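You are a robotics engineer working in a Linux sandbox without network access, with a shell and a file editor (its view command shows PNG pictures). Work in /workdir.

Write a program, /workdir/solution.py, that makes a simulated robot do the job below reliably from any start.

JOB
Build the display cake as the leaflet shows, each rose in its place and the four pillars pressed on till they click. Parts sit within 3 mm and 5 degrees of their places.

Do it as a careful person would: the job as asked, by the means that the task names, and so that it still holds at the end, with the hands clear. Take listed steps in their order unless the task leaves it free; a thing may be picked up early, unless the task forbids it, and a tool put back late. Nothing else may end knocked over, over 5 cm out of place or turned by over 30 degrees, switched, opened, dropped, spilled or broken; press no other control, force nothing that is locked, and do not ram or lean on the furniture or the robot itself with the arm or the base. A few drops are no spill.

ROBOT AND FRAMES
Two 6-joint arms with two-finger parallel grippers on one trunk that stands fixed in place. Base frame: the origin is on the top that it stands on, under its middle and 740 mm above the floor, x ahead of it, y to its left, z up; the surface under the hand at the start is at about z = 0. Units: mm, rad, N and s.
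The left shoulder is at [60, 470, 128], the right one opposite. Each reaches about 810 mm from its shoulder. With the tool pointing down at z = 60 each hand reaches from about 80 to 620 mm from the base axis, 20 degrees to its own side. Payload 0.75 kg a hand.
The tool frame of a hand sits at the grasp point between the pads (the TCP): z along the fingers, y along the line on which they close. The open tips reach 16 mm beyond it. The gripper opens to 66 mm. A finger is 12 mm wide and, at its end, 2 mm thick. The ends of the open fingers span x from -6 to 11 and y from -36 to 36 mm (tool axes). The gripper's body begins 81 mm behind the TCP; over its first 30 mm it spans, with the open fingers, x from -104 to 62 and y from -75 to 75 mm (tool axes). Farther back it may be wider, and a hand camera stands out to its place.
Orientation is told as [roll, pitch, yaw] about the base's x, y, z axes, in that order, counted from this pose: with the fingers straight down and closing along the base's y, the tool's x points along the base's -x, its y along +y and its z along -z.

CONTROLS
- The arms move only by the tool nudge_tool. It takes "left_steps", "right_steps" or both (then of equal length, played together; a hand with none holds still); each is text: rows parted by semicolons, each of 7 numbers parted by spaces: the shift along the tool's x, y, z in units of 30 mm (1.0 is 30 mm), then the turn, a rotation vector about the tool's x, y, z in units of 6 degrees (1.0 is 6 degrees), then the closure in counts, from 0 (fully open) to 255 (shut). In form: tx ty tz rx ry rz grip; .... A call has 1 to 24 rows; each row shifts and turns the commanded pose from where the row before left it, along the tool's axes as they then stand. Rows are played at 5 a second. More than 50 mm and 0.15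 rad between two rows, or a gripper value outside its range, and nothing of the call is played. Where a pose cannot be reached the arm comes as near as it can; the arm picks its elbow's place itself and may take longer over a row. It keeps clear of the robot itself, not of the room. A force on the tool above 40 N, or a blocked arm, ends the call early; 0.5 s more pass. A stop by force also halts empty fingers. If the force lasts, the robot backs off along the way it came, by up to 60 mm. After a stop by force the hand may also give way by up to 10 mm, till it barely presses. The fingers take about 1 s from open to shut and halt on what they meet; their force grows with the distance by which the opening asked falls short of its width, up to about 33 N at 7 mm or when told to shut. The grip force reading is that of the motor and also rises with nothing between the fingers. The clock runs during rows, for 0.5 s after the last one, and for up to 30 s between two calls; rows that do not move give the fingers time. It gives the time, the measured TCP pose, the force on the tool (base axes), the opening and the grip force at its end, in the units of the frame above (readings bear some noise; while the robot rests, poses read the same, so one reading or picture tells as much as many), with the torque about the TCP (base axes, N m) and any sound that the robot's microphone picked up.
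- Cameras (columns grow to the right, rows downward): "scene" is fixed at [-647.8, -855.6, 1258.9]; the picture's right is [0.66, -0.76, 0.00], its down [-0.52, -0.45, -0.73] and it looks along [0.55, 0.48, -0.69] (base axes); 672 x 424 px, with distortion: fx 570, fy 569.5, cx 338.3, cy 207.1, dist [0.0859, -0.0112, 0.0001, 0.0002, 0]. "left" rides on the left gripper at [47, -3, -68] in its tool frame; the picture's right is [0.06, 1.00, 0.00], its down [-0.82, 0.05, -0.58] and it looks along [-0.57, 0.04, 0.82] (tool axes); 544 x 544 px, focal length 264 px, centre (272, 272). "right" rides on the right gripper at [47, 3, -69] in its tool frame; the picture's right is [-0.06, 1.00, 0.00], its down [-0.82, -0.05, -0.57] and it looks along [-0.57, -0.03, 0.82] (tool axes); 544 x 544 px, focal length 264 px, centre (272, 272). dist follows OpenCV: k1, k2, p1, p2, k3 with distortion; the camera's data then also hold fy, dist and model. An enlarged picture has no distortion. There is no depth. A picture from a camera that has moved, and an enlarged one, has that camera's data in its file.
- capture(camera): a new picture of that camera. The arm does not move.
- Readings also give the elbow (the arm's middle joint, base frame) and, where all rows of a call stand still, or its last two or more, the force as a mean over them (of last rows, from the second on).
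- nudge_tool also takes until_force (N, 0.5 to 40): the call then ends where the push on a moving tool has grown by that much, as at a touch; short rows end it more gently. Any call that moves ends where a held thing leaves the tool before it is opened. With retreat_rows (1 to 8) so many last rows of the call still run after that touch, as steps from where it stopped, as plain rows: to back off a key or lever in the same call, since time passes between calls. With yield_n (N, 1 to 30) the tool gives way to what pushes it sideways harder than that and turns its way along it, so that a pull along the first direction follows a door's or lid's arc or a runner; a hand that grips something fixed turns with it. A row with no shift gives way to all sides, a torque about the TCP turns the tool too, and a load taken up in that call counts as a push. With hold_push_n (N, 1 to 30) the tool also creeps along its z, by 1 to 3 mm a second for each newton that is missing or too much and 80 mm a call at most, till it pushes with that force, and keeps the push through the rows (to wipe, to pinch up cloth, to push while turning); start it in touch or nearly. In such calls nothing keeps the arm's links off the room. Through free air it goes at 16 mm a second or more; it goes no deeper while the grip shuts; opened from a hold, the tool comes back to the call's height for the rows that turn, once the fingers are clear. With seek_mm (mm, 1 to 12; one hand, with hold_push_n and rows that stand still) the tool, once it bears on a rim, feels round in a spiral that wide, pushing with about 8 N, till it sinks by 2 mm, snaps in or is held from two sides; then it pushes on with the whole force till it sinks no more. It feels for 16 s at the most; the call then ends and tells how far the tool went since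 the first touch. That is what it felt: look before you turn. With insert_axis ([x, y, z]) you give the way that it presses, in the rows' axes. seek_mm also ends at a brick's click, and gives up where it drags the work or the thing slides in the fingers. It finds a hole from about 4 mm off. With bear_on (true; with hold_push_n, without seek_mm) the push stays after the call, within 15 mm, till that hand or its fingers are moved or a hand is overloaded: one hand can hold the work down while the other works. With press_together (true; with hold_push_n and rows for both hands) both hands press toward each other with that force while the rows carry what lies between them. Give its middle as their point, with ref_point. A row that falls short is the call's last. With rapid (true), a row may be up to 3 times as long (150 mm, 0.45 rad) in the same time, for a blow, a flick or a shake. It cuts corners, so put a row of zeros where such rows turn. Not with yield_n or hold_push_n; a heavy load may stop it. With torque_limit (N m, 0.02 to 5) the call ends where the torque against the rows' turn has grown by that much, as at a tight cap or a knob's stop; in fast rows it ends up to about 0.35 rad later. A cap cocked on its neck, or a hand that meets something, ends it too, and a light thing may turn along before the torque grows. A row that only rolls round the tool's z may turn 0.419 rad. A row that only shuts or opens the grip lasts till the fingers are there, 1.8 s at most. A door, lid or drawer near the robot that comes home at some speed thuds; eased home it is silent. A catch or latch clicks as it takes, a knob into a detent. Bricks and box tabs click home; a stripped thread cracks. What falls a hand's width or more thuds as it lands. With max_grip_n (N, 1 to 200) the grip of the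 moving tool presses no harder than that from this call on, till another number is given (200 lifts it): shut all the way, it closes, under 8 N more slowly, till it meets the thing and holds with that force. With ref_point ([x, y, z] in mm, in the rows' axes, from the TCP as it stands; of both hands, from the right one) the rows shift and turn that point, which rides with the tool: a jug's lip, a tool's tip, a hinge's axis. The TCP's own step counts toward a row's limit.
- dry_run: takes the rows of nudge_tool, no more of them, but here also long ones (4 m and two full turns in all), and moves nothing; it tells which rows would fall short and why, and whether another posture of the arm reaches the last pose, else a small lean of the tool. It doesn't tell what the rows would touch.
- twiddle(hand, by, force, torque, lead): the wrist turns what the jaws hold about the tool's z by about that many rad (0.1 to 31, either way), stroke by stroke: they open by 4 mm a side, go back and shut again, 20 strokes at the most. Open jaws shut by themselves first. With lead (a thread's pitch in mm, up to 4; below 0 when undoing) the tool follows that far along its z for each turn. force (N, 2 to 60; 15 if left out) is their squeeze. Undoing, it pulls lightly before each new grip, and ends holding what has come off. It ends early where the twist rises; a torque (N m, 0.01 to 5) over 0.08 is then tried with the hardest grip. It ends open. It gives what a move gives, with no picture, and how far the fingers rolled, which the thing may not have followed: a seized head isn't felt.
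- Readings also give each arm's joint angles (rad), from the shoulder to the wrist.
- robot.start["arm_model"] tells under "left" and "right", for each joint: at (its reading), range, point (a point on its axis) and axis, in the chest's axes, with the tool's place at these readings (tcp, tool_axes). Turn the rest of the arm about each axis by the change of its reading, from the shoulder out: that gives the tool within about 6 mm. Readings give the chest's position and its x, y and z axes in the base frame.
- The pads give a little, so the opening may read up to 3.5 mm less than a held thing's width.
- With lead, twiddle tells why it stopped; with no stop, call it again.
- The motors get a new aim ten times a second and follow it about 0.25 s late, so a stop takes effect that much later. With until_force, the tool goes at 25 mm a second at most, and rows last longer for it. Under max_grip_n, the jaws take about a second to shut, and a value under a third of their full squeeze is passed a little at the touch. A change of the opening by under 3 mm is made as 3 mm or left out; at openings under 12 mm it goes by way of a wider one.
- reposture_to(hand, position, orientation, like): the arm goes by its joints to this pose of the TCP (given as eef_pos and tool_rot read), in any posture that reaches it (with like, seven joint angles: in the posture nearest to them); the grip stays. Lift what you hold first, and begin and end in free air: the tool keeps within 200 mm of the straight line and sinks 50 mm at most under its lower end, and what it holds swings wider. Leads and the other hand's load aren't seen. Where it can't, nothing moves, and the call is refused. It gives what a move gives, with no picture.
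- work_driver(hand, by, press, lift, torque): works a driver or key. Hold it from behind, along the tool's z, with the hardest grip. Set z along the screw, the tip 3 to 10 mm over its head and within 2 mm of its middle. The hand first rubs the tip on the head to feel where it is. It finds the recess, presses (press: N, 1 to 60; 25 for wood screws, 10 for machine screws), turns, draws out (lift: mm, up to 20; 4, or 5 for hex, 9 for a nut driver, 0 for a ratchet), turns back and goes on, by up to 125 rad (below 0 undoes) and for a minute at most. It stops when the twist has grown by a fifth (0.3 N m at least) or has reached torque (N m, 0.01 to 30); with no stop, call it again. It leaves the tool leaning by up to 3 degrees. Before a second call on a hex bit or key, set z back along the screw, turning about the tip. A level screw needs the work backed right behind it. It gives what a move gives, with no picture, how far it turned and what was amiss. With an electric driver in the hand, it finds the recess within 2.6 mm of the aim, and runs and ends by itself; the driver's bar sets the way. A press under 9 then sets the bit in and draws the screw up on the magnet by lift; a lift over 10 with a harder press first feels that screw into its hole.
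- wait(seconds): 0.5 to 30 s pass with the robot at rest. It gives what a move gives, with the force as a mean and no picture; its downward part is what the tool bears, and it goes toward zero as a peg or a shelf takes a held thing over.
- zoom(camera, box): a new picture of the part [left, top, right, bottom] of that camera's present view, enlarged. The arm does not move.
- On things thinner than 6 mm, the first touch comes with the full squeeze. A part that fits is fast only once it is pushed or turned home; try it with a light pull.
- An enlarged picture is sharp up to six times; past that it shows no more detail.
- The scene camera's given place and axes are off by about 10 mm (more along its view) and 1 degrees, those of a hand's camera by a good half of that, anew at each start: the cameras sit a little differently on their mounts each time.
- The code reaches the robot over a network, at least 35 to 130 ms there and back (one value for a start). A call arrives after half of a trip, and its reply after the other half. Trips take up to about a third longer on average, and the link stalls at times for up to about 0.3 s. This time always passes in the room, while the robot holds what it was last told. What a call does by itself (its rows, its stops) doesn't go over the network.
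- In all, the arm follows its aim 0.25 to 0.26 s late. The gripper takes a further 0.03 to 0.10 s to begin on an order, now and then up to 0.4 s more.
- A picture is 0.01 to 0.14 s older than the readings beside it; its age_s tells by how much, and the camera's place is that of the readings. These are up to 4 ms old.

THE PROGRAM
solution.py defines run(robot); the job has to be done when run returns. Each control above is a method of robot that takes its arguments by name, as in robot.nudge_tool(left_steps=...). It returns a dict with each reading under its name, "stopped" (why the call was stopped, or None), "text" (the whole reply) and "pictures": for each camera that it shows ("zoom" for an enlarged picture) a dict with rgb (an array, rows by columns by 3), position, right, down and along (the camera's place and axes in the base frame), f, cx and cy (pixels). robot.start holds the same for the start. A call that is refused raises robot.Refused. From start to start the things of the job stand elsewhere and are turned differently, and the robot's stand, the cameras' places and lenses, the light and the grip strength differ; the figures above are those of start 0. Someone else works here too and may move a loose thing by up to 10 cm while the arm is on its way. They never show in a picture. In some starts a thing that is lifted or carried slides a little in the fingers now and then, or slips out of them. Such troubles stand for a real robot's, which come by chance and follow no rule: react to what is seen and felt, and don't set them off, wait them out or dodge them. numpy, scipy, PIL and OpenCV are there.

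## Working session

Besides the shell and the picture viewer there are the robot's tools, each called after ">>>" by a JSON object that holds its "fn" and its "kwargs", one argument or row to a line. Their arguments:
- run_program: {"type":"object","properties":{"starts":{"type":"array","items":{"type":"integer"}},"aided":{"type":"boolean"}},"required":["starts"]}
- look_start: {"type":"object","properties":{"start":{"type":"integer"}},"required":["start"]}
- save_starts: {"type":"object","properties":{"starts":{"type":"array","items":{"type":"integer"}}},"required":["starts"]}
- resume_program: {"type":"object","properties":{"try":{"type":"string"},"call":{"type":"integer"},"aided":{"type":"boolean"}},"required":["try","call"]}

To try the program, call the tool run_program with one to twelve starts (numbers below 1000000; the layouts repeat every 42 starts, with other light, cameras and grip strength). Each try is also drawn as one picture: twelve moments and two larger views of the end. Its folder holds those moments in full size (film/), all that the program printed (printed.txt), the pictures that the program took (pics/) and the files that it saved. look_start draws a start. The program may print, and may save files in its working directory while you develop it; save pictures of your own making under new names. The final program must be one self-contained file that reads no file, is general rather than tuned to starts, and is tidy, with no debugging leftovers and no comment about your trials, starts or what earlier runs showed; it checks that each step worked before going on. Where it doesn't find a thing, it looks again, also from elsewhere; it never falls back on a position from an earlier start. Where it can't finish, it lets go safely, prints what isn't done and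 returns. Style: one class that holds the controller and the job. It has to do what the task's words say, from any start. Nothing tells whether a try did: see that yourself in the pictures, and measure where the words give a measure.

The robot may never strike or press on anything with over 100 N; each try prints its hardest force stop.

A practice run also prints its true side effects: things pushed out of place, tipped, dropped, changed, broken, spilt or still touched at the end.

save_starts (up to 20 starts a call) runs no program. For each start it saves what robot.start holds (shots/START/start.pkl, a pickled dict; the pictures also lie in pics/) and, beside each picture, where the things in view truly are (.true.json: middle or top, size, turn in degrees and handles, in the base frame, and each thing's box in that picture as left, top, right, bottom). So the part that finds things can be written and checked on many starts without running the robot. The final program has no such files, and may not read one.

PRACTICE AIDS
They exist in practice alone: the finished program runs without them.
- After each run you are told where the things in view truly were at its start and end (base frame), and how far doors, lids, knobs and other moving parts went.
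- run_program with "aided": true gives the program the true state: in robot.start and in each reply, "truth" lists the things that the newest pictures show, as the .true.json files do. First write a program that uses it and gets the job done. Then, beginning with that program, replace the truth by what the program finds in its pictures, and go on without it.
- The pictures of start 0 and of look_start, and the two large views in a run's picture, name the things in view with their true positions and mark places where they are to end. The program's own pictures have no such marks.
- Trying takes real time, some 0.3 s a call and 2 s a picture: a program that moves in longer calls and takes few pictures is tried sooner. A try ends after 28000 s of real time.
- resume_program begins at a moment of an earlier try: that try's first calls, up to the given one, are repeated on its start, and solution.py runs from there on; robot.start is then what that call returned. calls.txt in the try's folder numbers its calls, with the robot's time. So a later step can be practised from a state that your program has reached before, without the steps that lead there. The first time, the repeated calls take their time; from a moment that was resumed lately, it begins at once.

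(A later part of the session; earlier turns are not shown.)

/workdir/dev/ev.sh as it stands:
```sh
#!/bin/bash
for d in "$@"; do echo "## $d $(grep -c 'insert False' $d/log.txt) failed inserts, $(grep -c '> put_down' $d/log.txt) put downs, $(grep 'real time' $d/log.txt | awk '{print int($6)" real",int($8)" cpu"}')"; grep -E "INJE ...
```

>>> {"fn": "run_program", "kwargs": {
  "starts": [1033,1034,1035,1036,1037,1038,1039,1040,1041,1042,1043,1044]
}}

```text
start 1033: the program ran to its end; ended at 1345 s after 998 calls; force stops 0; side effects: none; picture: runs/041_start1033/film.png
truly, at the start (base frame, mm): bottom tier middle [300.0, 0.0, 49.0], turned -90.0 degrees; red paste rose middle [143.0, 143.0, 18.0], turned 22.0 degrees; pink paste rose middle [468.0, 249.0, 18.0], turned 2.0 degrees; yellow paste rose middle [350.0, 285.0, 18.0], turned -96.0 degrees; white paste rose middle [406.0, 356.0, 18.0], turned 159.0 degrees; upper plate middle [340.0, -412.0, 17.0], turned 162.0 degrees; top tier middle [569.0, 115.0, 24.0], turned 99.0 degrees; heart topper middle [366.0, 435.0, 31.0], turned -113.0 degrees; cake pillar middle [373.0, -233.0, 11.0], turned -142.0 degrees; cake pillar middle [65.0, -260.0, 11.0], turned -176.0 degrees; cake pillar middle [89.0, -136.0, 11.0], turned -141.0 degrees; cake pillar middle [256.0, -206.0, 11.0], turned 153.0 degrees; flower block middle [270.0, 275.0, 12.0], turned -90.0 degrees; display cake leaflet middle [574.0, -240.0, 133.0], turned -90.0 degrees
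truly, at the end (base frame, mm): bottom tier middle [298.0, -4.0, 49.0], turned -90.0 degrees; red paste rose middle [299.0, -3.0, 92.0], turned 38.0 degrees; pink paste rose middle [230.0, 50.0, 84.0], turned -67.0 degrees; yellow paste rose middle [212.0, -4.0, 84.0], turned 111.0 degrees; white paste rose middle [230.0, -57.0, 84.0], turned 0.0 degrees; upper plate middle [299.0, -4.0, 170.0], turned -180.0 degrees; top tier middle [298.0, -4.0, 189.0], turned 49.0 degrees; heart topper middle [299.0, -4.0, 232.0], turned 92.0 degrees; cake pillar middle [262.0, 32.0, 124.0], turned -42.0 degrees; cake pillar middle [262.0, -40.0, 124.0], turned -12.0 degrees; cake pillar middle [334.0, -40.0, 124.0], turned -84.0 degrees; cake pillar middle [334.0, 32.0, 124.0], turned -45.0 degrees; flower block middle [270.0, 275.0, 12.0], turned -90.0 degrees; display cake leaflet middle [574.0, -240.0, 133.0], turned -90.0 degrees
The cake is built.

start 1034: the program ran to its end; ended at 1207 s after 899 calls; force stops 0; side effects: none; picture: runs/041_start1034/film.png
truly, at the start (base frame, mm): bottom tier middle [300.0, 0.0, 49.0], turned -90.0 degrees; red paste rose middle [164.0, 254.0, 18.0], turned 91.0 degrees; pink paste rose middle [526.0, 196.0, 18.0], turned 60.0 degrees; yellow paste rose middle [471.0, 322.0, 18.0], turned 49.0 degrees; white paste rose middle [214.0, 416.0, 18.0], turned 37.0 degrees; upper plate middle [375.0, -215.0, 17.0], turned -90.0 degrees; top tier middle [400.0, 201.0, 24.0], turned -87.0 degrees; heart topper middle [361.0, 312.0, 31.0], turned -1.0 degrees; cake pillar middle [267.0, -269.0, 11.0], turned -96.0 degrees; cake pillar middle [297.0, -369.0, 11.0], turned -27.0 degrees; cake pillar middle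 [264.0, -166.0, 11.0], turned 164.0 degrees; cake pillar middle [163.0, -232.0, 11.0], turned -75.0 degrees; flower block middle [270.0, 275.0, 12.0], turned -90.0 degrees; display cake leaflet middle [559.0, -312.0, 133.0], turned -91.0 degrees
truly, at the end (base frame, mm): bottom tier middle [299.0, -3.0, 49.0], turned -90.0 degrees; red paste rose middle [298.0, -3.0, 92.0], turned 27.0 degrees; pink paste rose middle [230.0, 51.0, 84.0], turned 41.0 degrees; yellow paste rose middle [212.0, -2.0, 84.0], turned -111.0 degrees; white paste rose middle [231.0, -57.0, 84.0], turned 149.0 degrees; upper plate middle [299.0, -3.0, 170.0], turned -90.0 degrees; top tier middle [300.0, -4.0, 189.0], turned -107.0 degrees; heart topper middle [299.0, -4.0, 232.0], turned -90.0 degrees; cake pillar middle [335.0, 33.0, 124.0], turned -103.0 degrees; cake pillar middle [263.0, -39.0, 124.0], turned -111.0 degrees; cake pillar middle [335.0, -39.0, 124.0], turned -80.0 degrees; display cake leaflet middle [559.0, -312.0, 133.0], turned -91.0 degrees; flower block middle [270.0, 275.0, 12.0], turned -90.0 degrees
The cake is built.

start 1035: the program ran to its end; ended at 1243 s after 997 calls; force stops 0; side effects: none; picture: runs/041_start1035/film.png
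truly, at the start (base frame, mm): bottom tier middle [350.0, -50.0, 49.0], turned -90.0 degrees; red paste rose middle [253.0, 391.0, 18.0], turned -104.0 degrees; pink paste rose middle [592.0, 127.0, 18.0], turned 141.0 degrees; yellow paste rose middle [542.0, 358.0, 18.0], turned -87.0 degrees; white paste rose middle [571.0, -23.0, 18.0], turned -59.0 degrees; upper plate middle [416.0, -420.0, 17.0], turned -84.0 degrees; top tier middle [424.0, 172.0, 24.0], turned -98.0 degrees; heart topper middle [600.0, 244.0, 31.0], turned 89.0 degrees; cake pillar middle [478.0, -288.0, 11.0], turned -84.0 degrees; cake pillar middle [390.0, -252.0, 11.0], turned -168.0 degrees; cake pillar middle [122.0, -114.0, 11.0], turned 124.0 degrees; cake pillar middle [223.0, -347.0, 11.0], turned 79.0 degrees; flower block middle [320.0, 225.0, 12.0], turned -90.0 degrees; display cake leaflet middle [617.0, -311.0, 133.0], turned -87.0 degrees
truly, at the end (base frame, mm): bottom tier middle [349.0, -53.0, 49.0], turned -90.0 degrees; red paste rose middle [349.0, -53.0, 92.0], turned -14.0 degrees; pink paste rose middle [281.0, 0.0, 84.0], turned 119.0 degrees; yellow paste rose middle [262.0, -53.0, 84.0], turned 165.0 degrees; white paste rose middle [280.0, -106.0, 84.0], turned -33.0 degrees; upper plate middle [349.0, -53.0, 170.0], turned 0.0 degrees; top tier middle [348.0, -53.0, 189.0], turned 127.0 degrees; heart topper middle [348.0, -52.0, 232.0], turned 89.0 degrees; cake pillar middle [385.0, -90.0, 124.0], turned -30.0 degrees; cake pillar middle [313.0, -17.0, 124.0], turned -91.0 degrees; cake pillar middle [313.0, -89.0, 124.0], turned -125.0 degrees; flower block middle [320.0, 225.0, 12.0], turned -90.0 degrees; display cake leaflet middle [617.0, -311.0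, 133.0], turned -87.0 degrees
The cake is built.

start 1036: the program ran to its end; ended at 1493 s after 1127 calls; force stops 0; side effects: none; picture: runs/041_start1036/film.png
truly, at the start (base frame, mm): bottom tier middle [361.0, 12.0, 49.0], turned -12.0 degrees; red paste rose middle [464.0, 350.0, 18.0], turned 39.0 degrees; pink paste rose middle [525.0, 325.0, 18.0], turned 179.0 degrees; yellow paste rose middle [397.0, 486.0, 18.0], turned 23.0 degrees; white paste rose middle [159.0, 123.0, 18.0], turned -8.0 degrees; upper plate middle [431.0, -217.0, 17.0], turned 180.0 degrees; top tier middle [437.0, 257.0, 24.0], turned -98.0 degrees; heart topper middle [113.0, 260.0, 31.0], turned -73.0 degrees; cake pillar middle [157.0, -250.0, 11.0], turned -85.0 degrees; cake pillar middle [283.0, -242.0, 11.0], turned -100.0 degrees; cake pillar middle [256.0, -370.0, 11.0], turned 158.0 degrees; cake pillar middle [397.0, -325.0, 11.0], turned -170.0 degrees; flower block middle [320.0, 325.0, 12.0], turned -90.0 degrees; display cake leaflet middle [631.0, -187.0, 133.0], turned -91.0 degrees
truly, at the end (base frame, mm): bottom tier middle [360.0, 9.0, 49.0], turned -12.0 degrees; red paste rose middle [360.0, 10.0, 92.0], turned 8.0 degrees; pink paste rose middle [293.0, -46.0, 84.0], turned 72.0 degrees; yellow paste rose middle [342.0, -75.0, 84.0], turned -57.0 degrees; white paste rose middle [397.0, -69.0, 84.0], turned -32.0 degrees; upper plate middle [360.0, 9.0, 170.0], turned 168.0 degrees; top tier middle [360.0, 9.0, 189.0], turned -132.0 degrees; heart topper middle [360.0, 9.0, 232.0], turned -13.0 degrees; cake pillar middle [387.0, -34.0, 124.0], turned -85.0 degrees; cake pillar middle [317.0, -19.0, 124.0],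 turned 101.0 degrees; cake pillar middle [332.0, 52.0, 124.0], turned -70.0 degrees; flower block middle [329.0, 320.0, 12.0], turned -89.0 degrees
The cake is built.

start 1037: the program ran to its end; ended at 1191 s after 866 calls; force stops 0; side effects: none; picture: runs/041_start1037/film.png
truly, at the start (base frame, mm): bottom tier middle [317.0, 7.0, 49.0], turned -87.0 degrees; red paste rose middle [371.0, 407.0, 18.0], turned 157.0 degrees; pink paste rose middle [140.0, 145.0, 18.0], turned -43.0 degrees; yellow paste rose middle [543.0, 79.0, 18.0], turned -96.0 degrees; white paste rose middle [351.0, 481.0, 18.0], turned 63.0 degrees; upper plate middle [365.0, -225.0, 17.0], turned -76.0 degrees; top tier middle [568.0, 240.0, 24.0], turned 42.0 degrees; heart topper middle [388.0, 248.0, 31.0], turned -138.0 degrees; cake pillar middle [96.0, -122.0, 11.0], turned -25.0 degrees; cake pillar middle [80.0, -277.0, 11.0], turned -13.0 degrees; cake pillar middle [233.0, -440.0, 11.0], turned 40.0 degrees; cake pillar middle [221.0, -232.0, 11.0], turned 115.0 degrees; flower block middle [270.0, 275.0, 12.0], turned -90.0 degrees; display cake leaflet middle [572.0, -254.0, 133.0], turned -87.0 degrees
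truly, at the end (base frame, mm): bottom tier middle [315.0, 4.0, 49.0], turned -87.0 degrees; red paste rose middle [316.0, 4.0, 92.0], turned 32.0 degrees; pink paste rose middle [245.0, 54.0, 84.0], turned -3.0 degrees; yellow paste rose middle [229.0, 0.0, 84.0], turned 124.0 degrees; white paste rose middle [250.0, -52.0, 84.0], turned -124.0 degrees; upper plate middle [315.0, 4.0, 170.0], turned -87.0 degrees; top tier middle [316.0, 5.0, 189.0], turned 11.0 degrees; heart topper middle [316.0, 5.0, 232.0], turned 93.0 degrees; cake pillar middle [353.0, -30.0, 124.0], turned -25.0 degrees; cake pillar middle [278.0, 38.0, 124.0], turned -88.0 degrees; cake pillar middle [281.0, -34.0, 124.0], turned -83.0 degrees; flower block middle [270.0, 275.0, 12.0], turned -90.0 degrees; display cake leaflet middle [572.0, -254.0, 133.0], turned -87.0 degrees
The cake is built.

start 1038: the program ran to its end; ended at 1646 s after 1146 calls; force stops 0; side effects: none; picture: runs/041_start1038/film.png
truly, at the start (base frame, mm): bottom tier middle [300.0, 100.0, 49.0], turned -90.0 degrees; red paste rose middle [422.0, 483.0, 18.0], turned -21.0 degrees; pink paste rose middle [126.0, 149.0, 18.0], turned -49.0 degrees; yellow paste rose middle [596.0, 298.0, 18.0], turned -118.0 degrees; white paste rose middle [342.0, 502.0, 18.0], turned -87.0 degrees; upper plate middle [293.0, -135.0, 17.0], turned -86.0 degrees; top tier middle [410.0, 311.0, 24.0], turned -71.0 degrees; heart topper middle [350.0, 430.0, 31.0], turned -151.0 degrees; cake pillar middle [406.0, -224.0, 11.0], turned 82.0 degrees; cake pillar middle [211.0, -294.0, 11.0], turned -148.0 degrees; cake pillar middle [86.0, 1.0, 11.0], turned 96.0 degrees; cake pillar middle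 [328.0, -329.0, 11.0], turned 178.0 degrees; flower block middle [270.0, 375.0, 12.0], turned -90.0 degrees; display cake leaflet middle [566.0, -112.0, 133.0], turned -93.0 degrees
truly, at the end (base frame, mm): bottom tier middle [300.0, 98.0, 49.0], turned -90.0 degrees; red paste rose middle [300.0, 98.0, 92.0], turned -31.0 degrees; pink paste rose middle [231.0, 153.0, 84.0], turned -124.0 degrees; yellow paste rose middle [213.0, 99.0, 84.0], turned 59.0 degrees; white paste rose middle [231.0, 45.0, 84.0], turned 165.0 degrees; upper plate middle [300.0, 97.0, 170.0], turned -90.0 degrees; top tier middle [299.0, 97.0, 189.0], turned -102.0 degrees; heart topper middle [299.0, 97.0, 232.0], turned -89.0 degrees; cake pillar middle [336.0, 134.0, 124.0], turned -105.0 degrees; cake pillar middle [335.0, 62.0, 124.0], turned -127.0 degrees; cake pillar middle [263.0, 62.0, 124.0], turned -107.0 degrees; cake pillar middle [264.0, 134.0, 124.0], turned -73.0 degrees; flower block middle [270.0, 375.0, 12.0], turned -90.0 degrees; display cake leaflet middle [566.0, -112.0, 133.0], turned -93.0 degrees
The cake is built.

start 1039: the program ran to its end; ended at 1302 s after 1001 calls; force stops 0; side effects: none; picture: runs/041_start1039/film.png
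truly, at the start (base frame, mm): bottom tier middle [251.0, 99.0, 49.0], turned -88.0 degrees; red paste rose middle [328.0, 469.0, 15.0], turned -91.0 degrees; pink paste rose middle [355.0, 283.0, 18.0], turned -151.0 degrees; yellow paste rose middle [409.0, 202.0, 18.0], turned 6.0 degrees; white paste rose middle [226.0, 566.0, 18.0], turned 61.0 degrees; upper plate middle [368.0, -188.0, 17.0], turned -4.0 degrees; top tier middle [481.0, 301.0, 24.0], turned 88.0 degrees; heart topper middle [433.0, 518.0, 31.0], turned -110.0 degrees; cake pillar middle [222.0, -206.0, 11.0], turned -167.0 degrees; cake pillar middle [79.0, -273.0, 11.0], turned 95.0 degrees; cake pillar middle [273.0, -321.0, 11.0], turned 143.0 degrees; cake pillar middle [96.0, -80.0, 11.0], turned 172.0 degrees; flower block middle [270.0, 375.0, 12.0], turned -90.0 degrees; display cake leaflet middle [578.0, -133.0, 133.0], turned -89.0 degrees
truly, at the end (base frame, mm): bottom tier middle [251.0, 95.0, 49.0], turned -88.0 degrees; red paste rose middle [250.0, 96.0, 92.0], turned -30.0 degrees; pink paste rose middle [181.0, 147.0, 84.0], turned 66.0 degrees; yellow paste rose middle [164.0, 93.0, 84.0], turned -124.0 degrees; white paste rose middle [184.0, 41.0, 84.0], turned 109.0 degrees; upper plate middle [251.0, 96.0, 170.0], turned 2.0 degrees; top tier middle [251.0, 96.0, 189.0], turned 47.0 degrees; heart topper middle [250.0, 96.0, 232.0], turned 91.0 degrees; cake pillar middle [288.0, 60.0, 124.0], turned -24.0 degrees; cake pillar middle [214.0, 131.0, 124.0], turned -79.0 degrees; cake pillar middle [286.0, 132.0, 124.0], turned -91.0 degrees; cake pillar middle [216.0, 59.0, 124.0], turned -93.0 degrees; flower block middle [270.0, 375.0, 12.0], turned -90.0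 degrees; display cake leaflet middle [578.0, -133.0, 133.0], turned -89.0 degrees
The cake is built.

start 1040: the program ran to its end; ended at 1422 s after 1083 calls; force stops 0; side effects: none; picture: runs/041_start1040/film.png
truly, at the start (base frame, mm): bottom tier middle [250.0, 50.0, 49.0], turned -90.0 degrees; red paste rose middle [9.0, 213.0, 18.0], turned 169.0 degrees; pink paste rose middle [408.0, 371.0, 18.0], turned 75.0 degrees; yellow paste rose middle [342.0, 378.0, 18.0], turned 51.0 degrees; white paste rose middle [319.0, 440.0, 18.0], turned -143.0 degrees; upper plate middle [322.0, -259.0, 17.0], turned -103.0 degrees; top tier middle [364.0, 254.0, 24.0], turned -81.0 degrees; heart topper middle [479.0, 259.0, 31.0], turned 102.0 degrees; cake pillar middle [61.0, -128.0, 11.0], turned 15.0 degrees; cake pillar middle [106.0, -260.0, 11.0], turned -67.0 degrees; cake pillar middle [201.0, -146.0, 11.0], turned -175.0 degrees; cake pillar middle [333.0, -122.0, 11.0], turned 49.0 degrees; flower block middle [220.0, 325.0, 12.0], turned -90.0 degrees; display cake leaflet middle [524.0, -190.0, 133.0], turned -90.0 degrees
truly, at the end (base frame, mm): bottom tier middle [249.0, 45.0, 49.0], turned -90.0 degrees; red paste rose middle [249.0, 45.0, 92.0], turned -149.0 degrees; pink paste rose middle [181.0, 99.0, 84.0], turned -143.0 degrees; yellow paste rose middle [162.0, 46.0, 84.0], turned 166.0 degrees; white paste rose middle [180.0, -8.0, 84.0], turned -14.0 degrees; upper plate middle [250.0, 46.0, 170.0], turned 0.0 degrees; top tier middle [249.0, 46.0, 189.0], turned -114.0 degrees; heart topper middle [249.0, 46.0, 232.0], turned 89.0 degrees; cake pillar middle [285.0, 81.0, 124.0], turned -84.0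 degrees; cake pillar middle [213.0, 82.0, 124.0], turned -56.0 degrees; cake pillar middle [285.0, 9.0, 124.0], turned -112.0 degrees; cake pillar middle [213.0, 10.0, 124.0], turned -102.0 degrees; flower block middle [220.0, 325.0, 12.0], turned -90.0 degrees; display cake leaflet middle [524.0, -190.0, 133.0], turned -90.0 degrees
The cake is built.

start 1041: the program ran to its end; ended at 1376 s after 1015 calls; force stops 0; side effects: none; picture: runs/041_start1041/film.png
truly, at the start (base frame, mm): bottom tier middle [317.0, -80.0, 49.0], turned 4.0 degrees; red paste rose middle [403.0, 217.0, 22.0], turned -91.0 degrees; pink paste rose middle [600.0, 122.0, 18.0], turned 76.0 degrees; yellow paste rose middle [509.0, 343.0, 18.0], turned -69.0 degrees; white paste rose middle [92.0, 304.0, 18.0], turned 121.0 degrees; upper plate middle [427.0, -324.0, 17.0], turned -15.0 degrees; top tier middle [427.0, 148.0, 24.0], turned -91.0 degrees; heart topper middle [165.0, 174.0, 31.0], turned 146.0 degrees; cake pillar middle [442.0, -492.0, 11.0], turned 94.0 degrees; cake pillar middle [155.0, -316.0, 11.0], turned -24.0 degrees; cake pillar middle [370.0, -516.0, 11.0], turned -38.0 degrees; cake pillar middle [294.0, -335.0, 11.0], turned -96.0 degrees; flower block middle [320.0, 225.0, 12.0], turned -90.0 degrees; display cake leaflet middle [622.0, -296.0, 133.0], turned -90.0 degrees
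truly, at the end (base frame, mm): bottom tier middle [316.0, -82.0, 49.0], turned 4.0 degrees; red paste rose middle [316.0, -82.0, 92.0], turned -116.0 degrees; pink paste rose middle [267.0, -154.0, 84.0], turned -130.0 degrees; yellow paste rose middle [321.0, -169.0, 84.0], turned -177.0 degrees; white paste rose middle [374.0, -147.0, 84.0], turned -137.0 degrees; upper plate middle [315.0, -81.0, 170.0], turned 4.0 degrees; top tier middle [315.0, -81.0, 189.0], turned 95.0 degrees; heart topper middle [315.0, -80.0, 232.0], turned 4.0 degrees; cake pillar middle [282.0, -121.0, 124.0], turned -68.0 degrees; cake pillar middle [354.0, -116.0, 124.0], turned -28.0 degrees; cake pillar middle [349.0, -44.0, 124.0], turned -150.0 degrees; cake pillar middle [277.0, -49.0, 124.0], turned -68.0 degrees; flower block middle [320.0, 225.0, 12.0], turned -90.0 degrees; display cake leaflet middle [622.0, -296.0, 133.0], turned -90.0 degrees
The cake is built.

start 1042: the program ran to its end; ended at 1332 s after 997 calls; force stops 0; side effects: none; picture: runs/041_start1042/film.png
truly, at the start (base frame, mm): bottom tier middle [300.0, 0.0, 49.0], turned -90.0 degrees; red paste rose middle [523.0, 278.0, 18.0], turned 25.0 degrees; pink paste rose middle [434.0, 370.0, 18.0], turned 148.0 degrees; yellow paste rose middle [92.0, 341.0, 18.0], turned 4.0 degrees; white paste rose middle [347.0, 369.0, 18.0], turned -130.0 degrees; upper plate middle [375.0, -215.0, 17.0], turned -90.0 degrees; top tier middle [373.0, 194.0, 24.0], turned -92.0 degrees; heart topper middle [169.0, 231.0, 31.0], turned -43.0 degrees; cake pillar middle [338.0, -441.0, 11.0], turned -54.0 degrees; cake pillar middle [132.0, -331.0, 11.0], turned 41.0 degrees;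 cake pillar middle [256.0, -201.0, 11.0], turned 65.0 degrees; cake pillar middle [332.0, -324.0, 11.0], turned -160.0 degrees; flower block middle [270.0, 275.0, 12.0], turned -90.0 degrees; display cake leaflet middle [575.0, -189.0, 133.0], turned -91.0 degrees
truly, at the end (base frame, mm): bottom tier middle [298.0, -4.0, 49.0], turned -90.0 degrees; red paste rose middle [298.0, -3.0, 92.0], turned 8.0 degrees; pink paste rose middle [229.0, 50.0, 84.0], turned -6.0 degrees; yellow paste rose middle [211.0, -3.0, 84.0], turned 149.0 degrees; white paste rose middle [230.0, -58.0, 84.0], turned 104.0 degrees; upper plate middle [298.0, -5.0, 170.0], turned 0.0 degrees; top tier middle [297.0, -4.0, 189.0], turned -109.0 degrees; heart topper middle [297.0, -4.0, 232.0], turned 93.0 degrees; cake pillar middle [334.0, 32.0, 124.0], turned -103.0 degrees; cake pillar middle [262.0, 32.0, 124.0], turned -63.0 degrees; cake pillar middle [334.0, -40.0, 124.0], turned -20.0 degrees; cake pillar middle [262.0, -40.0, 124.0], turned -108.0 degrees; flower block middle [270.0, 275.0, 12.0], turned -90.0 degrees; display cake leaflet middle [575.0, -189.0, 133.0], turned -91.0 degrees
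The right hand has lost the upper plate.
The cake is built.

start 1043: the program ran to its end; ended at 1274 s after 953 calls; force stops 0; side effects: none; picture: runs/041_start1043/film.png
truly, at the start (base frame, mm): bottom tier middle [300.0, 0.0, 49.0], turned -90.0 degrees; red paste rose middle [145.0, 278.0, 18.0], turned -105.0 degrees; pink paste rose middle [396.0, 298.0, 18.0], turned 16.0 degrees; yellow paste rose middle [96.0, 324.0, 18.0], turned 141.0 degrees; white paste rose middle [511.0, 35.0, 18.0], turned -105.0 degrees; upper plate middle [376.0, -232.0, 17.0], turned -88.0 degrees; top tier middle [385.0, 190.0, 24.0], turned -90.0 degrees; heart topper middle [526.0, 237.0, 31.0], turned -120.0 degrees; cake pillar middle [238.0, -243.0, 11.0], turned 94.0 degrees; cake pillar middle [99.0, -311.0, 11.0], turned -76.0 degrees; cake pillar middle [369.0, -413.0, 11.0], turned -54.0 degrees; cake pillar middle [206.0, -415.0, 11.0], turned 92.0 degrees; flower block middle [270.0, 275.0, 12.0], turned -90.0 degrees; display cake leaflet middle [562.0, -264.0, 133.0], turned -91.0 degrees
truly, at the end (base frame, mm): bottom tier middle [298.0, -4.0, 49.0], turned -90.0 degrees; red paste rose middle [298.0, -4.0, 92.0], turned 20.0 degrees; pink paste rose middle [229.0, 50.0, 84.0], turned 50.0 degrees; yellow paste rose middle [212.0, -4.0, 84.0], turned 163.0 degrees; white paste rose middle [230.0, -57.0, 84.0], turned 142.0 degrees; upper plate middle [299.0, -4.0, 170.0], turned 0.0 degrees; top tier middle [299.0, -4.0, 189.0], turned -89.0 degrees; heart topper middle [299.0, -5.0, 232.0], turned -90.0 degrees; cake pillar middle [262.0, -40.0, 124.0], turned -73.0 degrees; cake pillar middle [334.0, -40.0, 124.0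], turned -87.0 degrees; cake pillar middle [334.0, 32.0, 124.0], turned -107.0 degrees; cake pillar middle [262.0, 32.0, 124.0], turned -71.0 degrees; display cake leaflet middle [562.0, -264.0, 133.0], turned -91.0 degrees; flower block middle [270.0, 275.0, 12.0], turned -90.0 degrees
The cake is built.

start 1044: the program ran to its end; ended at 1286 s after 979 calls; force stops 0; side effects: none; picture: runs/041_start1044/film.png
truly, at the start (base frame, mm): bottom tier middle [350.0, -50.0, 49.0], turned -90.0 degrees; red paste rose middle [114.0, 127.0, 18.0], turned 89.0 degrees; pink paste rose middle [587.0, 186.0, 18.0], turned 34.0 degrees; yellow paste rose middle [501.0, 249.0, 18.0], turned 128.0 degrees; white paste rose middle [382.0, 409.0, 18.0], turned 74.0 degrees; upper plate middle [393.0, -305.0, 17.0], turned 80.0 degrees; top tier middle [568.0, 53.0, 24.0], turned -114.0 degrees; heart topper middle [401.0, 215.0, 31.0], turned -107.0 degrees; cake pillar middle [502.0, -72.0, 11.0], turned 69.0 degrees; cake pillar middle [211.0, -234.0, 11.0], turned 81.0 degrees; cake pillar middle [432.0, -437.0, 11.0], turned 141.0 degrees; cake pillar middle [231.0, -423.0, 11.0], turned 50.0 degrees; flower block middle [320.0, 225.0, 12.0], turned -90.0 degrees; display cake leaflet middle [628.0, -273.0, 133.0], turned -91.0 degrees
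truly, at the end (base frame, mm): bottom tier middle [348.0, -53.0, 49.0], turned -90.0 degrees; red paste rose middle [348.0, -54.0, 92.0], turned 148.0 degrees; pink paste rose middle [280.0, 1.0, 84.0], turned -13.0 degrees; yellow paste rose middle [261.0, -52.0, 84.0], turned 8.0 degrees; white paste rose middle [280.0, -107.0, 84.0], turned -16.0 degrees; upper plate middle [348.0, -54.0, 170.0], turned 89.0 degrees; top tier middle [348.0, -54.0, 189.0], turned 80.0 degrees; heart topper middle [348.0, -54.0, 232.0], turned 90.0 degrees; cake pillar middle [312.0, -89.0, 124.0], turned -118.0 degrees; cake pillar middle [384.0, -89.0, 124.0], turned -31.0 degrees; cake pillar middle [312.0, -17.0, 124.0], turned -65.0 degrees; display cake leaflet middle [628.0, -273.0, 133.0], turned -91.0 degrees; flower block middle [320.0, 225.0, 12.0], turned -90.0 degrees
The cake is built.
```

```bash
cd /workdir && cp final_d.py solution.py; W=190 dev/ev.sh runs/041_start*
```

```text
## runs/041_start1033 0 failed inserts, 4 put downs, 1941 real 144 cpu
[78 160 v23] prepare True misfit 60.810603392331615
[589 832 v137] pick (False, 32.8, 0.0) 
[698 970 v158] inspect None 
## runs/041_start1034 0 failed inserts, 1 put downs, 1786 real 128 cpu
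[18 31 v5] cake not seen left
[70 138 v21] cake not seen right
[78 156 v23] prepare True misfit 50.67567714288419
## runs/041_start1035 0 failed inserts, 3 put downs, 1808 real 132 cpu
[80 157 v23] prepare True misfit 45.24981256425977
[818 1035 v181] pick (False, 56.0, 0.0) 
[825 1044 v183] inspect None 
## runs/041_start1036 0 failed inserts, 6 put downs, 2107 real 164 cpu
[79 159 v23] prepare True misfit 44.99635340008125
[120 247 v34] spot_near pink rose 2 3 [] 7s
[120 247 v34] inspect None (9s cpu)
[253 434 v64] spot_near pink rose 2 3 [('[524.3 324.6   0.6] tilt 1.0 az -78 head 4.4', np.float64(0.59)), ('[524.4 324.5   0.6] tilt 0.7 az -58 head -7.8', np.float64(0.57))] 6s
[730 1000 v160] pick (False, 32.8, 0.1) 
[736 1009 v162] inspect None 
[1005 1339 v218] NOTE stopped in row 14 (left hand): the arm was blocked (hand on something outside); the commanded pose is now the measured one ['the left wrist leant on something, up to 45
[1005 1339 v218] GIVE UP left 42.2
## runs/041_start1037 0 failed inserts, 1 put downs, 1853 real 129 cpu
[77 163 v23] prepare True misfit 63.078385509786486
## runs/041_start1038 0 failed inserts, 7 put downs, 2273 real 217 cpu
[77 161 v23] prepare True misfit 259.5926817182851
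[130 285 v38]   lost yellow rose [594.7 305.7  -0.1] tilt 0.3 az 28 head -10.9
[248 449 v63] NOTE None ['heard: thud']
[253 458 v63] pick (False, 43.6, 0.0) 
[260 470 v65] spot_near pink rose 2 3 [] 5s
[260 470 v65] inspect None (6s cpu)
[338 607 v76] travel failed right [ 246.77 -339.68   67.26]
[338 607 v76] GIVE UP right 26.3
[399 698 v85] spot_near pink rose 2 3 [('[ 243.5 -370.4   17.1] tilt 92.2 az -20 head 102.1', np.float64(0.67)), ('[ 243.5 -370.4   16.9] tilt 91.6 az -20 head -142.0', np.float64(0.66))] 6s
## runs/041_start1039 0 failed inserts, 5 put downs, 1910 real 144 cpu
[7 11 v1] cake not seen left
[10 14 v2] cake not seen left
[16 24 v4] cake not seen left
[22 34 v6] cake not seen left
[88 168 v25] prepare True misfit 123.00562246613163
[585 813 v136] travel failed right [ 484.31 -422.56   66.7 ]
[585 813 v136] GIVE UP right 15.0
## runs/041_start1040 1 failed inserts, 6 put downs, 2070 real 180 cpu
[6 8 v1] cake not seen left
[9 11 v2] cake not seen left
[12 14 v3] cake not seen left
[15 18 v4] cake not seen left
[18 22 v5] cake not seen left
[93 168 v28] prepare True misfit 46.41592229057196
[573 818 v131] not permitted right [ 232.6 -394.4   17.3] tilt 138.6 az -60 head -59.6
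[575 819 v131] not permitted right [ 236.9 -401.7   18.5] tilt 148.6 az -60 head -59.6
## runs/041_start1041 0 failed inserts, 3 put downs, 1999 real 138 cpu
[80 161 v23] prepare True misfit 55.800053715795855
[252 424 v60] pick (False, 43.9, 0.1) 
[259 437 v62] inspect None 
## runs/041_start1042 0 failed inserts, 3 put downs, 1982 real 134 cpu
[78 163 v23] prepare True misfit 58.86291399034727
[801 1092 v173] NOTE stopped in row 6 (right hand): the held thing left the tool; the commanded pose is now the measured one ['heard: thud', 'stopped in row 6 (right hand): the held thing le
[801 1092 v173] travel failed right [300.12  -6.29 223.19]
[801 1092 v173] GIVE UP right 0.0
## runs/041_start1043 0 failed inserts, 3 put downs, 1932 real 127 cpu
[80 168 v23] prepare True misfit 51.60980389064568
## runs/041_start1044 0 failed inserts, 4 put downs, 1921 real 139 cpu
[78 147 v23] prepare True misfit 173.80181779302
[687 915 v157] travel failed right [310.97 -98.28 174.66]
[795 1049 v185] plan None 
[795 1049 v185] > drag_near [570.4  45.1  -0.8] tilt 0.4 az 160 head -0.6
[816 1074 v186] drag_near True 
```

View /workdir/runs/041_start1036/film.png

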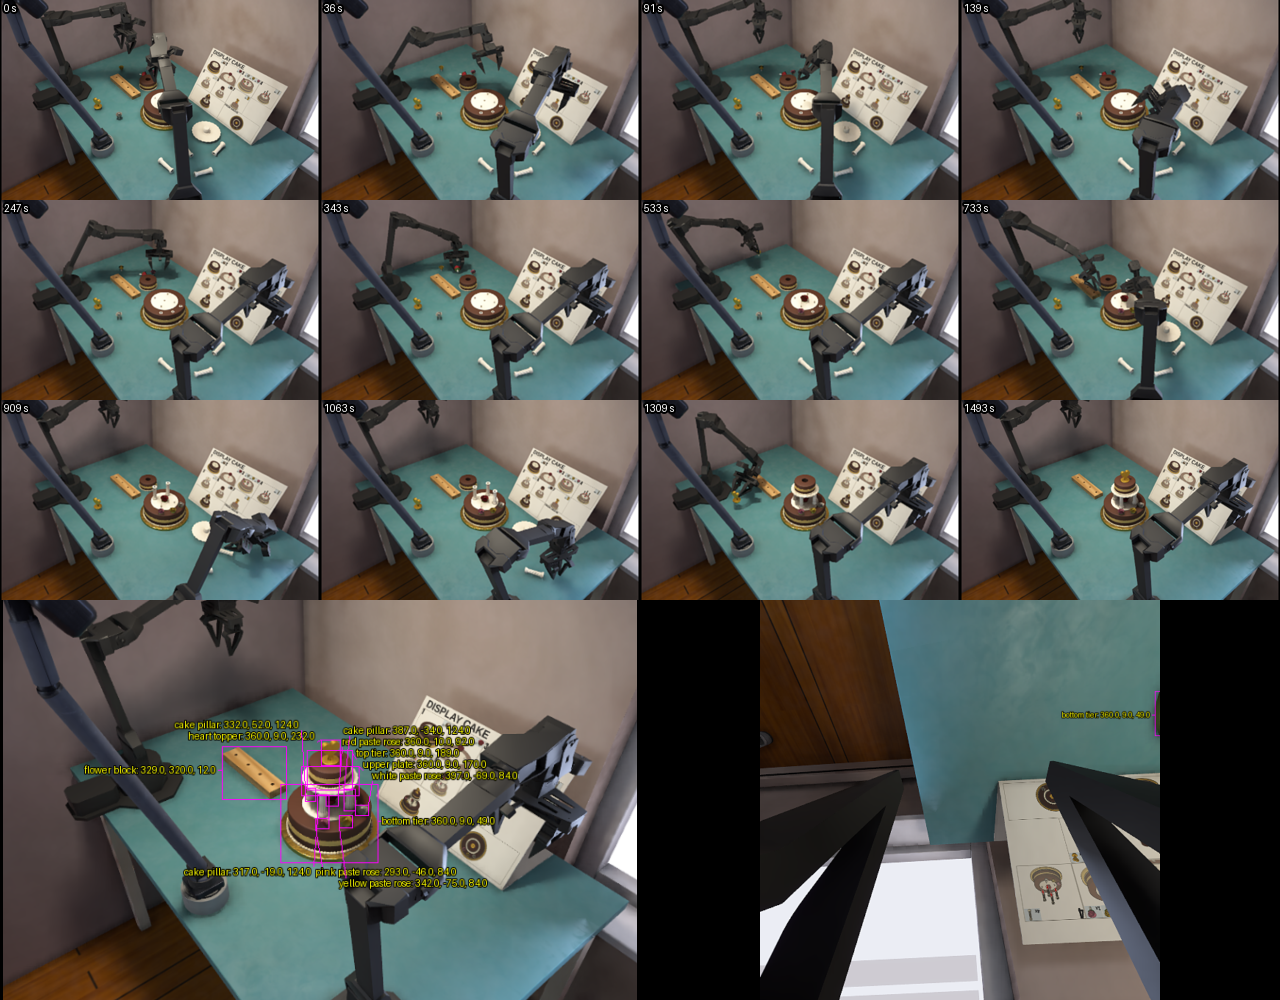

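```bash
cd /workdir && grep -n "===== topper" runs/041_start1036/log.txt; awk '/===== topper/{f=1} f' runs/041_start1036/log.txt | cut -c1-420; grep -n "block" runs/041_start1036/log.txt | cut -c1-200; cat dev/tr.py; sed -n 1000,1008p runs/041_start1036/calls.txt | cut -c1-300
```

```text
268:[970 1276 v213] ===== topper
[970 1276 v213] ===== topper
[978 1290 v215]   found topper [111.3 258.5   0.9] tilt 0.0 az 8 head 18.3
[978 1290 v215] inspect [111.3 258.5   0.9] tilt 0.0 az 8 head 18.3 
[980 1292 v215] plan ('left', False, 44.7, 60.7, 2.4, 'grip', '[ 8.2 -0.  54.2] tilt 115.0 az 180 head -0.0', 'target', '[471.3 378.8   0. ] tilt 0.0 az -45 head -160.0') 
[994 1309 v216] pick (True, 43.8, 12.3) 
[994 1309 v216] > put_down [471.3 378.8   0. ] tilt 0.0 az -45 head -160.0
[996 1310 v217] in hand True 0.77 moved [ 0.2 -0.   0.1  0.3 -0.8  1.8] open 43.8
[1004 1335 v218] in hand True 0.12 moved [ 32.9  -0.2   1.7   4.6 -42.9 -10. ] open 42.2
[1005 1339 v218] NOTE stopped in row 14 (left hand): the arm was blocked (hand on something outside); the commanded pose is now the measured one ['the left wrist leant on something, up to 45 N', 'hardest press of base, trunk or arm so far: 44 N', 'stops so far: 1', 'stopped in row 14 (left hand): the arm was blocked (hand on something outside); the commanded pose is now the measured one']
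[1005 1339 v218] put_down None 
[1005 1339 v218] GIVE UP left 42.2
[1005 1339 v218] > put_down [427.2 418.5  24.7] tilt 108.0 az -40 head -40.0
[1007 1340 v219] in hand True 0.22 moved [ 0.2 -0.4  0.1 -0.4 -0.5 -1.4] open 42.2
[1012 1354 v220] in hand True 0.18 moved [ 6.7 -2.  -1.3 -2.5 -5.6 -1.9] open 42.2
[1020 1361 v220] lower (1.3, array([ 1.5, -0.5,  0.5,  0.3,  0.4,  0.4]), array([ 0.5,  0.7, 11.8])) 
[1022 1363 v220] put_down None 
[1029 1372 v222]   found topper [422.2 411.3  24.9] tilt 107.2 az -28 head 152.1
[1029 1372 v222] inspect [422.2 411.3  24.9] tilt 107.2 az -28 head 152.1 
[1031 1374 v222] plan ('left', False, 44.7, 60.7, 3.57, 'grip', '[-10.9   0.   55.5] tilt 115.0 az 0 head 180.0', 'target', '[415.3 286.1   0. ] tilt 0.0 az -161 head -80.0') 
[1043 1389 v223] pick (True, 43.6, 13.3) 
[1043 1389 v223] > put_down [415.3 286.1   0. ] tilt 0.0 az -161 head -80.0
[1045 1391 v224] in hand True 0.82 moved [ 0.2 -0.1 -0.3  0.7  0.7  0.5] open 43.6
[1050 1402 v225] in hand True 0.86 moved [ 0.  -0.1  0.  -0.1  0.4  0.1] open 43.6
[1057 1408 v225] lower (1.3, array([ 0.7, -0.5,  1.3, -0.3, -0.2,  0.1]), array([-5. , -0.6,  7.9])) 
[1059 1411 v225] put_down None 
[1066 1422 v227]   found topper [415.  285.5   1.5] tilt 0.3 az -171 head 99.7
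[1066 1422 v227] inspect [415.  285.5   1.5] tilt 0.3 az -171 head 99.7 
[1068 1426 v227] plan ('left', True, 12.0, 28.0, 1.17, 'grip', '[ 0.   3.4 49.9] tilt 145.0 az -90 head 90.0', 'target', '[359.    7.4 202. ] tilt 0.0 az 25 head 77.9') 
[1083 1444 v228] pick (True, 11.2, 13.3) 
[1085 1445 v229] in hand True 0.98 moved [ 0.4 -0.5  0.4 -0.2  0.1 -0. ] open 11.2
[1089 1452 v230] in hand True 0.95 moved [ 0.   0.1  0.1  0.1 -0.   0.1] open 11.2
[1094 1458 v233] over cake q=0.91 at [ 2.9  1.8 41.6] lean [0.6 0.8] head 2.0 surprise [-0.3  0.2 -0.  -0.4  0.1 -0.1] cake moved [-0.2  0.2  0.1]
[1094 1458 v233] watch ('left', 'right') 
[1100 1463 v235] over cake q=0.90 at [-0.6 -0.1 23.4] lean [0.7 0.2] head 1.2 surprise [ 0.1 -0.3  0.1 -0.   0.3  0.6] cake moved [ 0.5 -0.5 -0. ]
[1107 1468 v237] over cake q=0.92 at [ 0.4 -0.4 16.1] lean [-0.4  0.2] head -0.3 surprise [ 0.1 -0.   0.  -0.2 -0.4 -0.2] cake moved [-0.3  0.3  0. ]
[1115 1475 v237] lower (0.6, array([ 0.1, -0.5,  0.6, -0.1,  0.1, -0.2]), array([-0.1,  0.7,  0.7])) 
[1118 1477 v239] over cake q=0.82 at [-0.4 -0.5  0.5] lean [ 0.1 -0.3] head -0.2 surprise [-0.3 -0.  -0.1  0.4  0.   0.1] cake moved [ 0.3 -0.1  0. ]
[1118 1477 v239] insert True 
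[1118 1477 v239] fit_part ('left', 'right') 
[1123 1481 v241] over cake q=0.86 at [-0.4 -0.6  0.3] lean [0.1 0.1] head -0.5 surprise [-0.2  0.2 -0.2 -0.4  0.  -0.3] cake moved [-0.2  0.3  0. ]
[1123 1481 v241] add topper True
[1127 1493 v241] real time 2107.527573823929 cpu 164.812098838
[1127 1493 v241] SAVED end
8:[109 203 v31]    block [319. 323.  11.] [319.  323.5  -0.7] tilt 1.1 az -148 head 0.1
276:[1005 1339 v218] NOTE stopped in row 14 (left hand): the arm was blocked (hand on something outside); the commanded pose is now the measured one ['the left wrist leant on something, up to 45 N', '
exec(open('/workdir/dev/off.py').read())
run=sys.argv[1]; hand=sys.argv[2]; a,b=int(sys.argv[3]),int(sys.argv[4])
tr=pickle.load(open('/workdir/runs/%s/trace.pkl'%run,'rb'))
st,_=pickle.load(open('/workdir/runs/%s/end.pkl'%run,'rb')); c=mkctl(st)
for n,cmd,j,rep in tr:
    if a<=n<=b:
        t=c.tool(hand,j[hand]); tc=c.tool(hand,cmd[hand])
        lines=[l for l in rep['text'].split('\n') if not l.startswith(('left_','right_','chest','clock'))]
        print(n,np.round(t[:3,3],1),'cmd-act',np.round((tc-t)[:3,3],1),'q',np.round(j[hand],3),'dq',np.round((cmd[hand]-j[hand])*1e3),'F',rep[hand+'_contact_force'],rep[hand+'_opening'],rep['stopped'],' '.join(lines)[:150])
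1000 1331.6 s nudge_tool
1001 1333.2 s nudge_tool
1002 1334.1 s nudge_tool
1003 1335.4 s wait
1004 1335.4 s zoom
1005 1339.0 s nudge_tool
1006 1340.3 s wait
1007 1340.5 s zoom
1008 1342.9 s nudge_tool
```

```bash
cd /workdir && grep -l "leant" runs/*/log.txt; grep -h "leant" runs/*/log.txt | cut -c1-330; ls runs/041_start1036/film | head -30
```

```text
runs/041_start1036/log.txt
[1005 1339 v218] NOTE stopped in row 14 (left hand): the arm was blocked (hand on something outside); the commanded pose is now the measured one ['the left wrist leant on something, up to 45 N', 'hardest press of base, trunk or arm so far: 44 N', 'stops so far: 1', 'stopped in row 14 (left hand): the arm was blocked (hand on som
00_0s.png
01_36s.png
02_91s.png
03_139s.png
04_247s.png
05_343s.png
06_533s.png
07_733s.png
08_909s.png
09_1063s.png
10_1309s.png
11_1493s.png
```

```bash
cd /workdir && cat dev/t82.py; python dev/tr.py 041_start1036 left 992 1008; python dev/t82.py 041_start1036 216 217 218 219 220 221
```

```text
exec(open('/workdir/dev/off.py').read())
run=sys.argv[1]; ims=[]
for i in map(int,sys.argv[2:]):
    c,v=loadview(run,i); k=400/len(v.rgb)
    items=[(t.shape,t.pose) for t in c.things if 'rose' in t.kind and not among(t,c.built)]
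    try: ims.append(overlay(v,items,k=k,text='%d %s'%(i,v.hand)))
    except Exception as e: ims.append(overlay(v,[],k=k,text='%d %s'%(i,v.hand)))
sheet(ims)
992 [120.  261.6  56.2] cmd-act [ 1.1 -0.5 -0.6] q [ 0.61  0.26  2.38  0.73  1.47 -2.75] dq [-4.  6. -2.  3.  1.  3.] F [-2.0, 1.9, 0.9] 61.2 None 
993 [120.1 261.4  56.3] cmd-act [ 1.  -0.3 -0.7] q [ 0.61  0.26  2.38  0.73  1.46 -2.75] dq [-4.  8. -3.  2.  2. -1.] F [-1.6, 0.5, 2.1] 43.8 None left joints allow a turn about the tool's z of: [0.175, -5.76]
994 [120.2 261.2 100. ] cmd-act [  0.9  -0.1 -44.3] q [ 0.61  0.11  2.36  0.72  1.58 -2.64] dq [  -5.  152.   19.    8. -114. -114.] F [-0.7, 0.4, -2.7] 43.8 None left joints allow a turn about the tool's z of: [0.349, -5.585]
995 [120.4 261.  100.3] cmd-act [ 0.1 -0.3  4. ] q [ 0.61  0.11  2.36  0.72  1.58 -2.64] dq [  0. -13.  -3.   1.  10.   8.] F [-0.8, -0.9, -2.2] 43.8 None 
997 [129.9 262.9 304.2] cmd-act [  -9.4   -2.2 -200. ] q [ 0.59 -0.57  2.02  0.71  1.73 -2.18] dq [  21.  667.  332.   15. -135. -448.] F [-0.1, -1.5, -3.2] 43.2 None left joints allow a turn about the tool's z of: [0.873, -5.236]
998 [257.1 346.  182.3] cmd-act [-125.   -85.   127.8] q [ 0.59 -0.39  2.12 -0.07  1.43 -0.77] dq [   -7.  -174.  -115.   788.   302. -1401.] F [0.1, -0.8, 1.6] 43.2 None left joints allow a turn about the tool's z of: [2.269, -3.665]
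999 [371.1 423.9 156.6] cmd-act [-114.   -76.9   24.8] q [ 0.6  -0.2   2.22 -0.86  1.15  0.64] dq [   -8.  -174.  -107.   785.   288. -1406.] F [-0.3, -0.4, 1.7] 42.2 None left joints allow a turn about the tool's z of: [3.665, -2.269]
1000 [457.2 392.8 143.9] cmd-act [-85.7  32.4   9.4] q [ 0.6  -0.01  2.32 -1.65  0.86  2.05] dq [   -4.  -179.  -101.   785.   288. -1407.] F [-0.2, -0.9, 0.7] 42.2 None left joints allow a turn about the tool's z of: [5.061, -0.873]
1001 [462.6 379.3 134.1] cmd-act [-7.2 13.1  5.5] q [ 0.6   0.01  2.35 -1.78  0.81  2.29] dq [   2.  -24.  -15.  127.   46. -238.] F [1.3, -1.0, 2.1] 42.2 None left joints allow a turn about the tool's z of: [5.236, -0.698]
1002 [464.3 377.5 103.4] cmd-act [-2.4  0.5 27.2] q [ 0.6   0.11  2.37 -1.89  0.83  2.45] dq [   2.  -88.  -18.  100.  -22. -159.] F [0.2, -0.6, 1.4] 42.2 None left joints allow a turn about the tool's z of: [5.411, -0.524]
1003 [464.2 377.5 103.1] cmd-act [-2.2  0.4 -2.3] q [ 0.6   0.11  2.37 -1.89  0.83  2.45] dq [ 3.  1.  8. -2.  2. -4.] F [2.6, -0.2, 2.0] 42.2 None 
1005 [458.5 367.3 104.1] cmd-act [ 3.6 10.6 -3.3] q [ 0.73  0.61  2.25 -2.04  1.72  2.91] dq [-124. -500.  122.  151. -886. -470.] F [0.6, -0.1, 2.9] 42.2 stopped in row 14 (left hand): the arm was blocked (hand on something outside); the commanded pose is now the measured one left joints allow a turn about the tool's z of: [5.934, 0.0] the left wrist leant on something, up to 45 N hardest press of base, trunk or arm so far:
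1006 [459.8 366.8 101.2] cmd-act [-1.3  0.5  2.9] q [ 0.73  0.61  2.26 -2.05  1.7   2.91] dq [ 1.  4. -5.  6. 22.  2.] F [2.3, -2.6, -2.3] 42.2 None the left wrist leant on something, up to 16 N hardest press of base, trunk or arm so far: 44 N stops so far: 1
1008 [464.5 367.3 225.2] cmd-act [  -6.    -0.1 -121.1] q [ 0.72  0.17  2.28 -2.07  1.49  2.52] dq [ 13. 436. -22.  27. 235. 393.] F [2.1, -2.6, -3.3] 42.2 None left joints allow a turn about the tool's z of: [5.585, -0.524] the left wrist leant on something, up to 5 N hardest press of base, trunk or arm so fa
```

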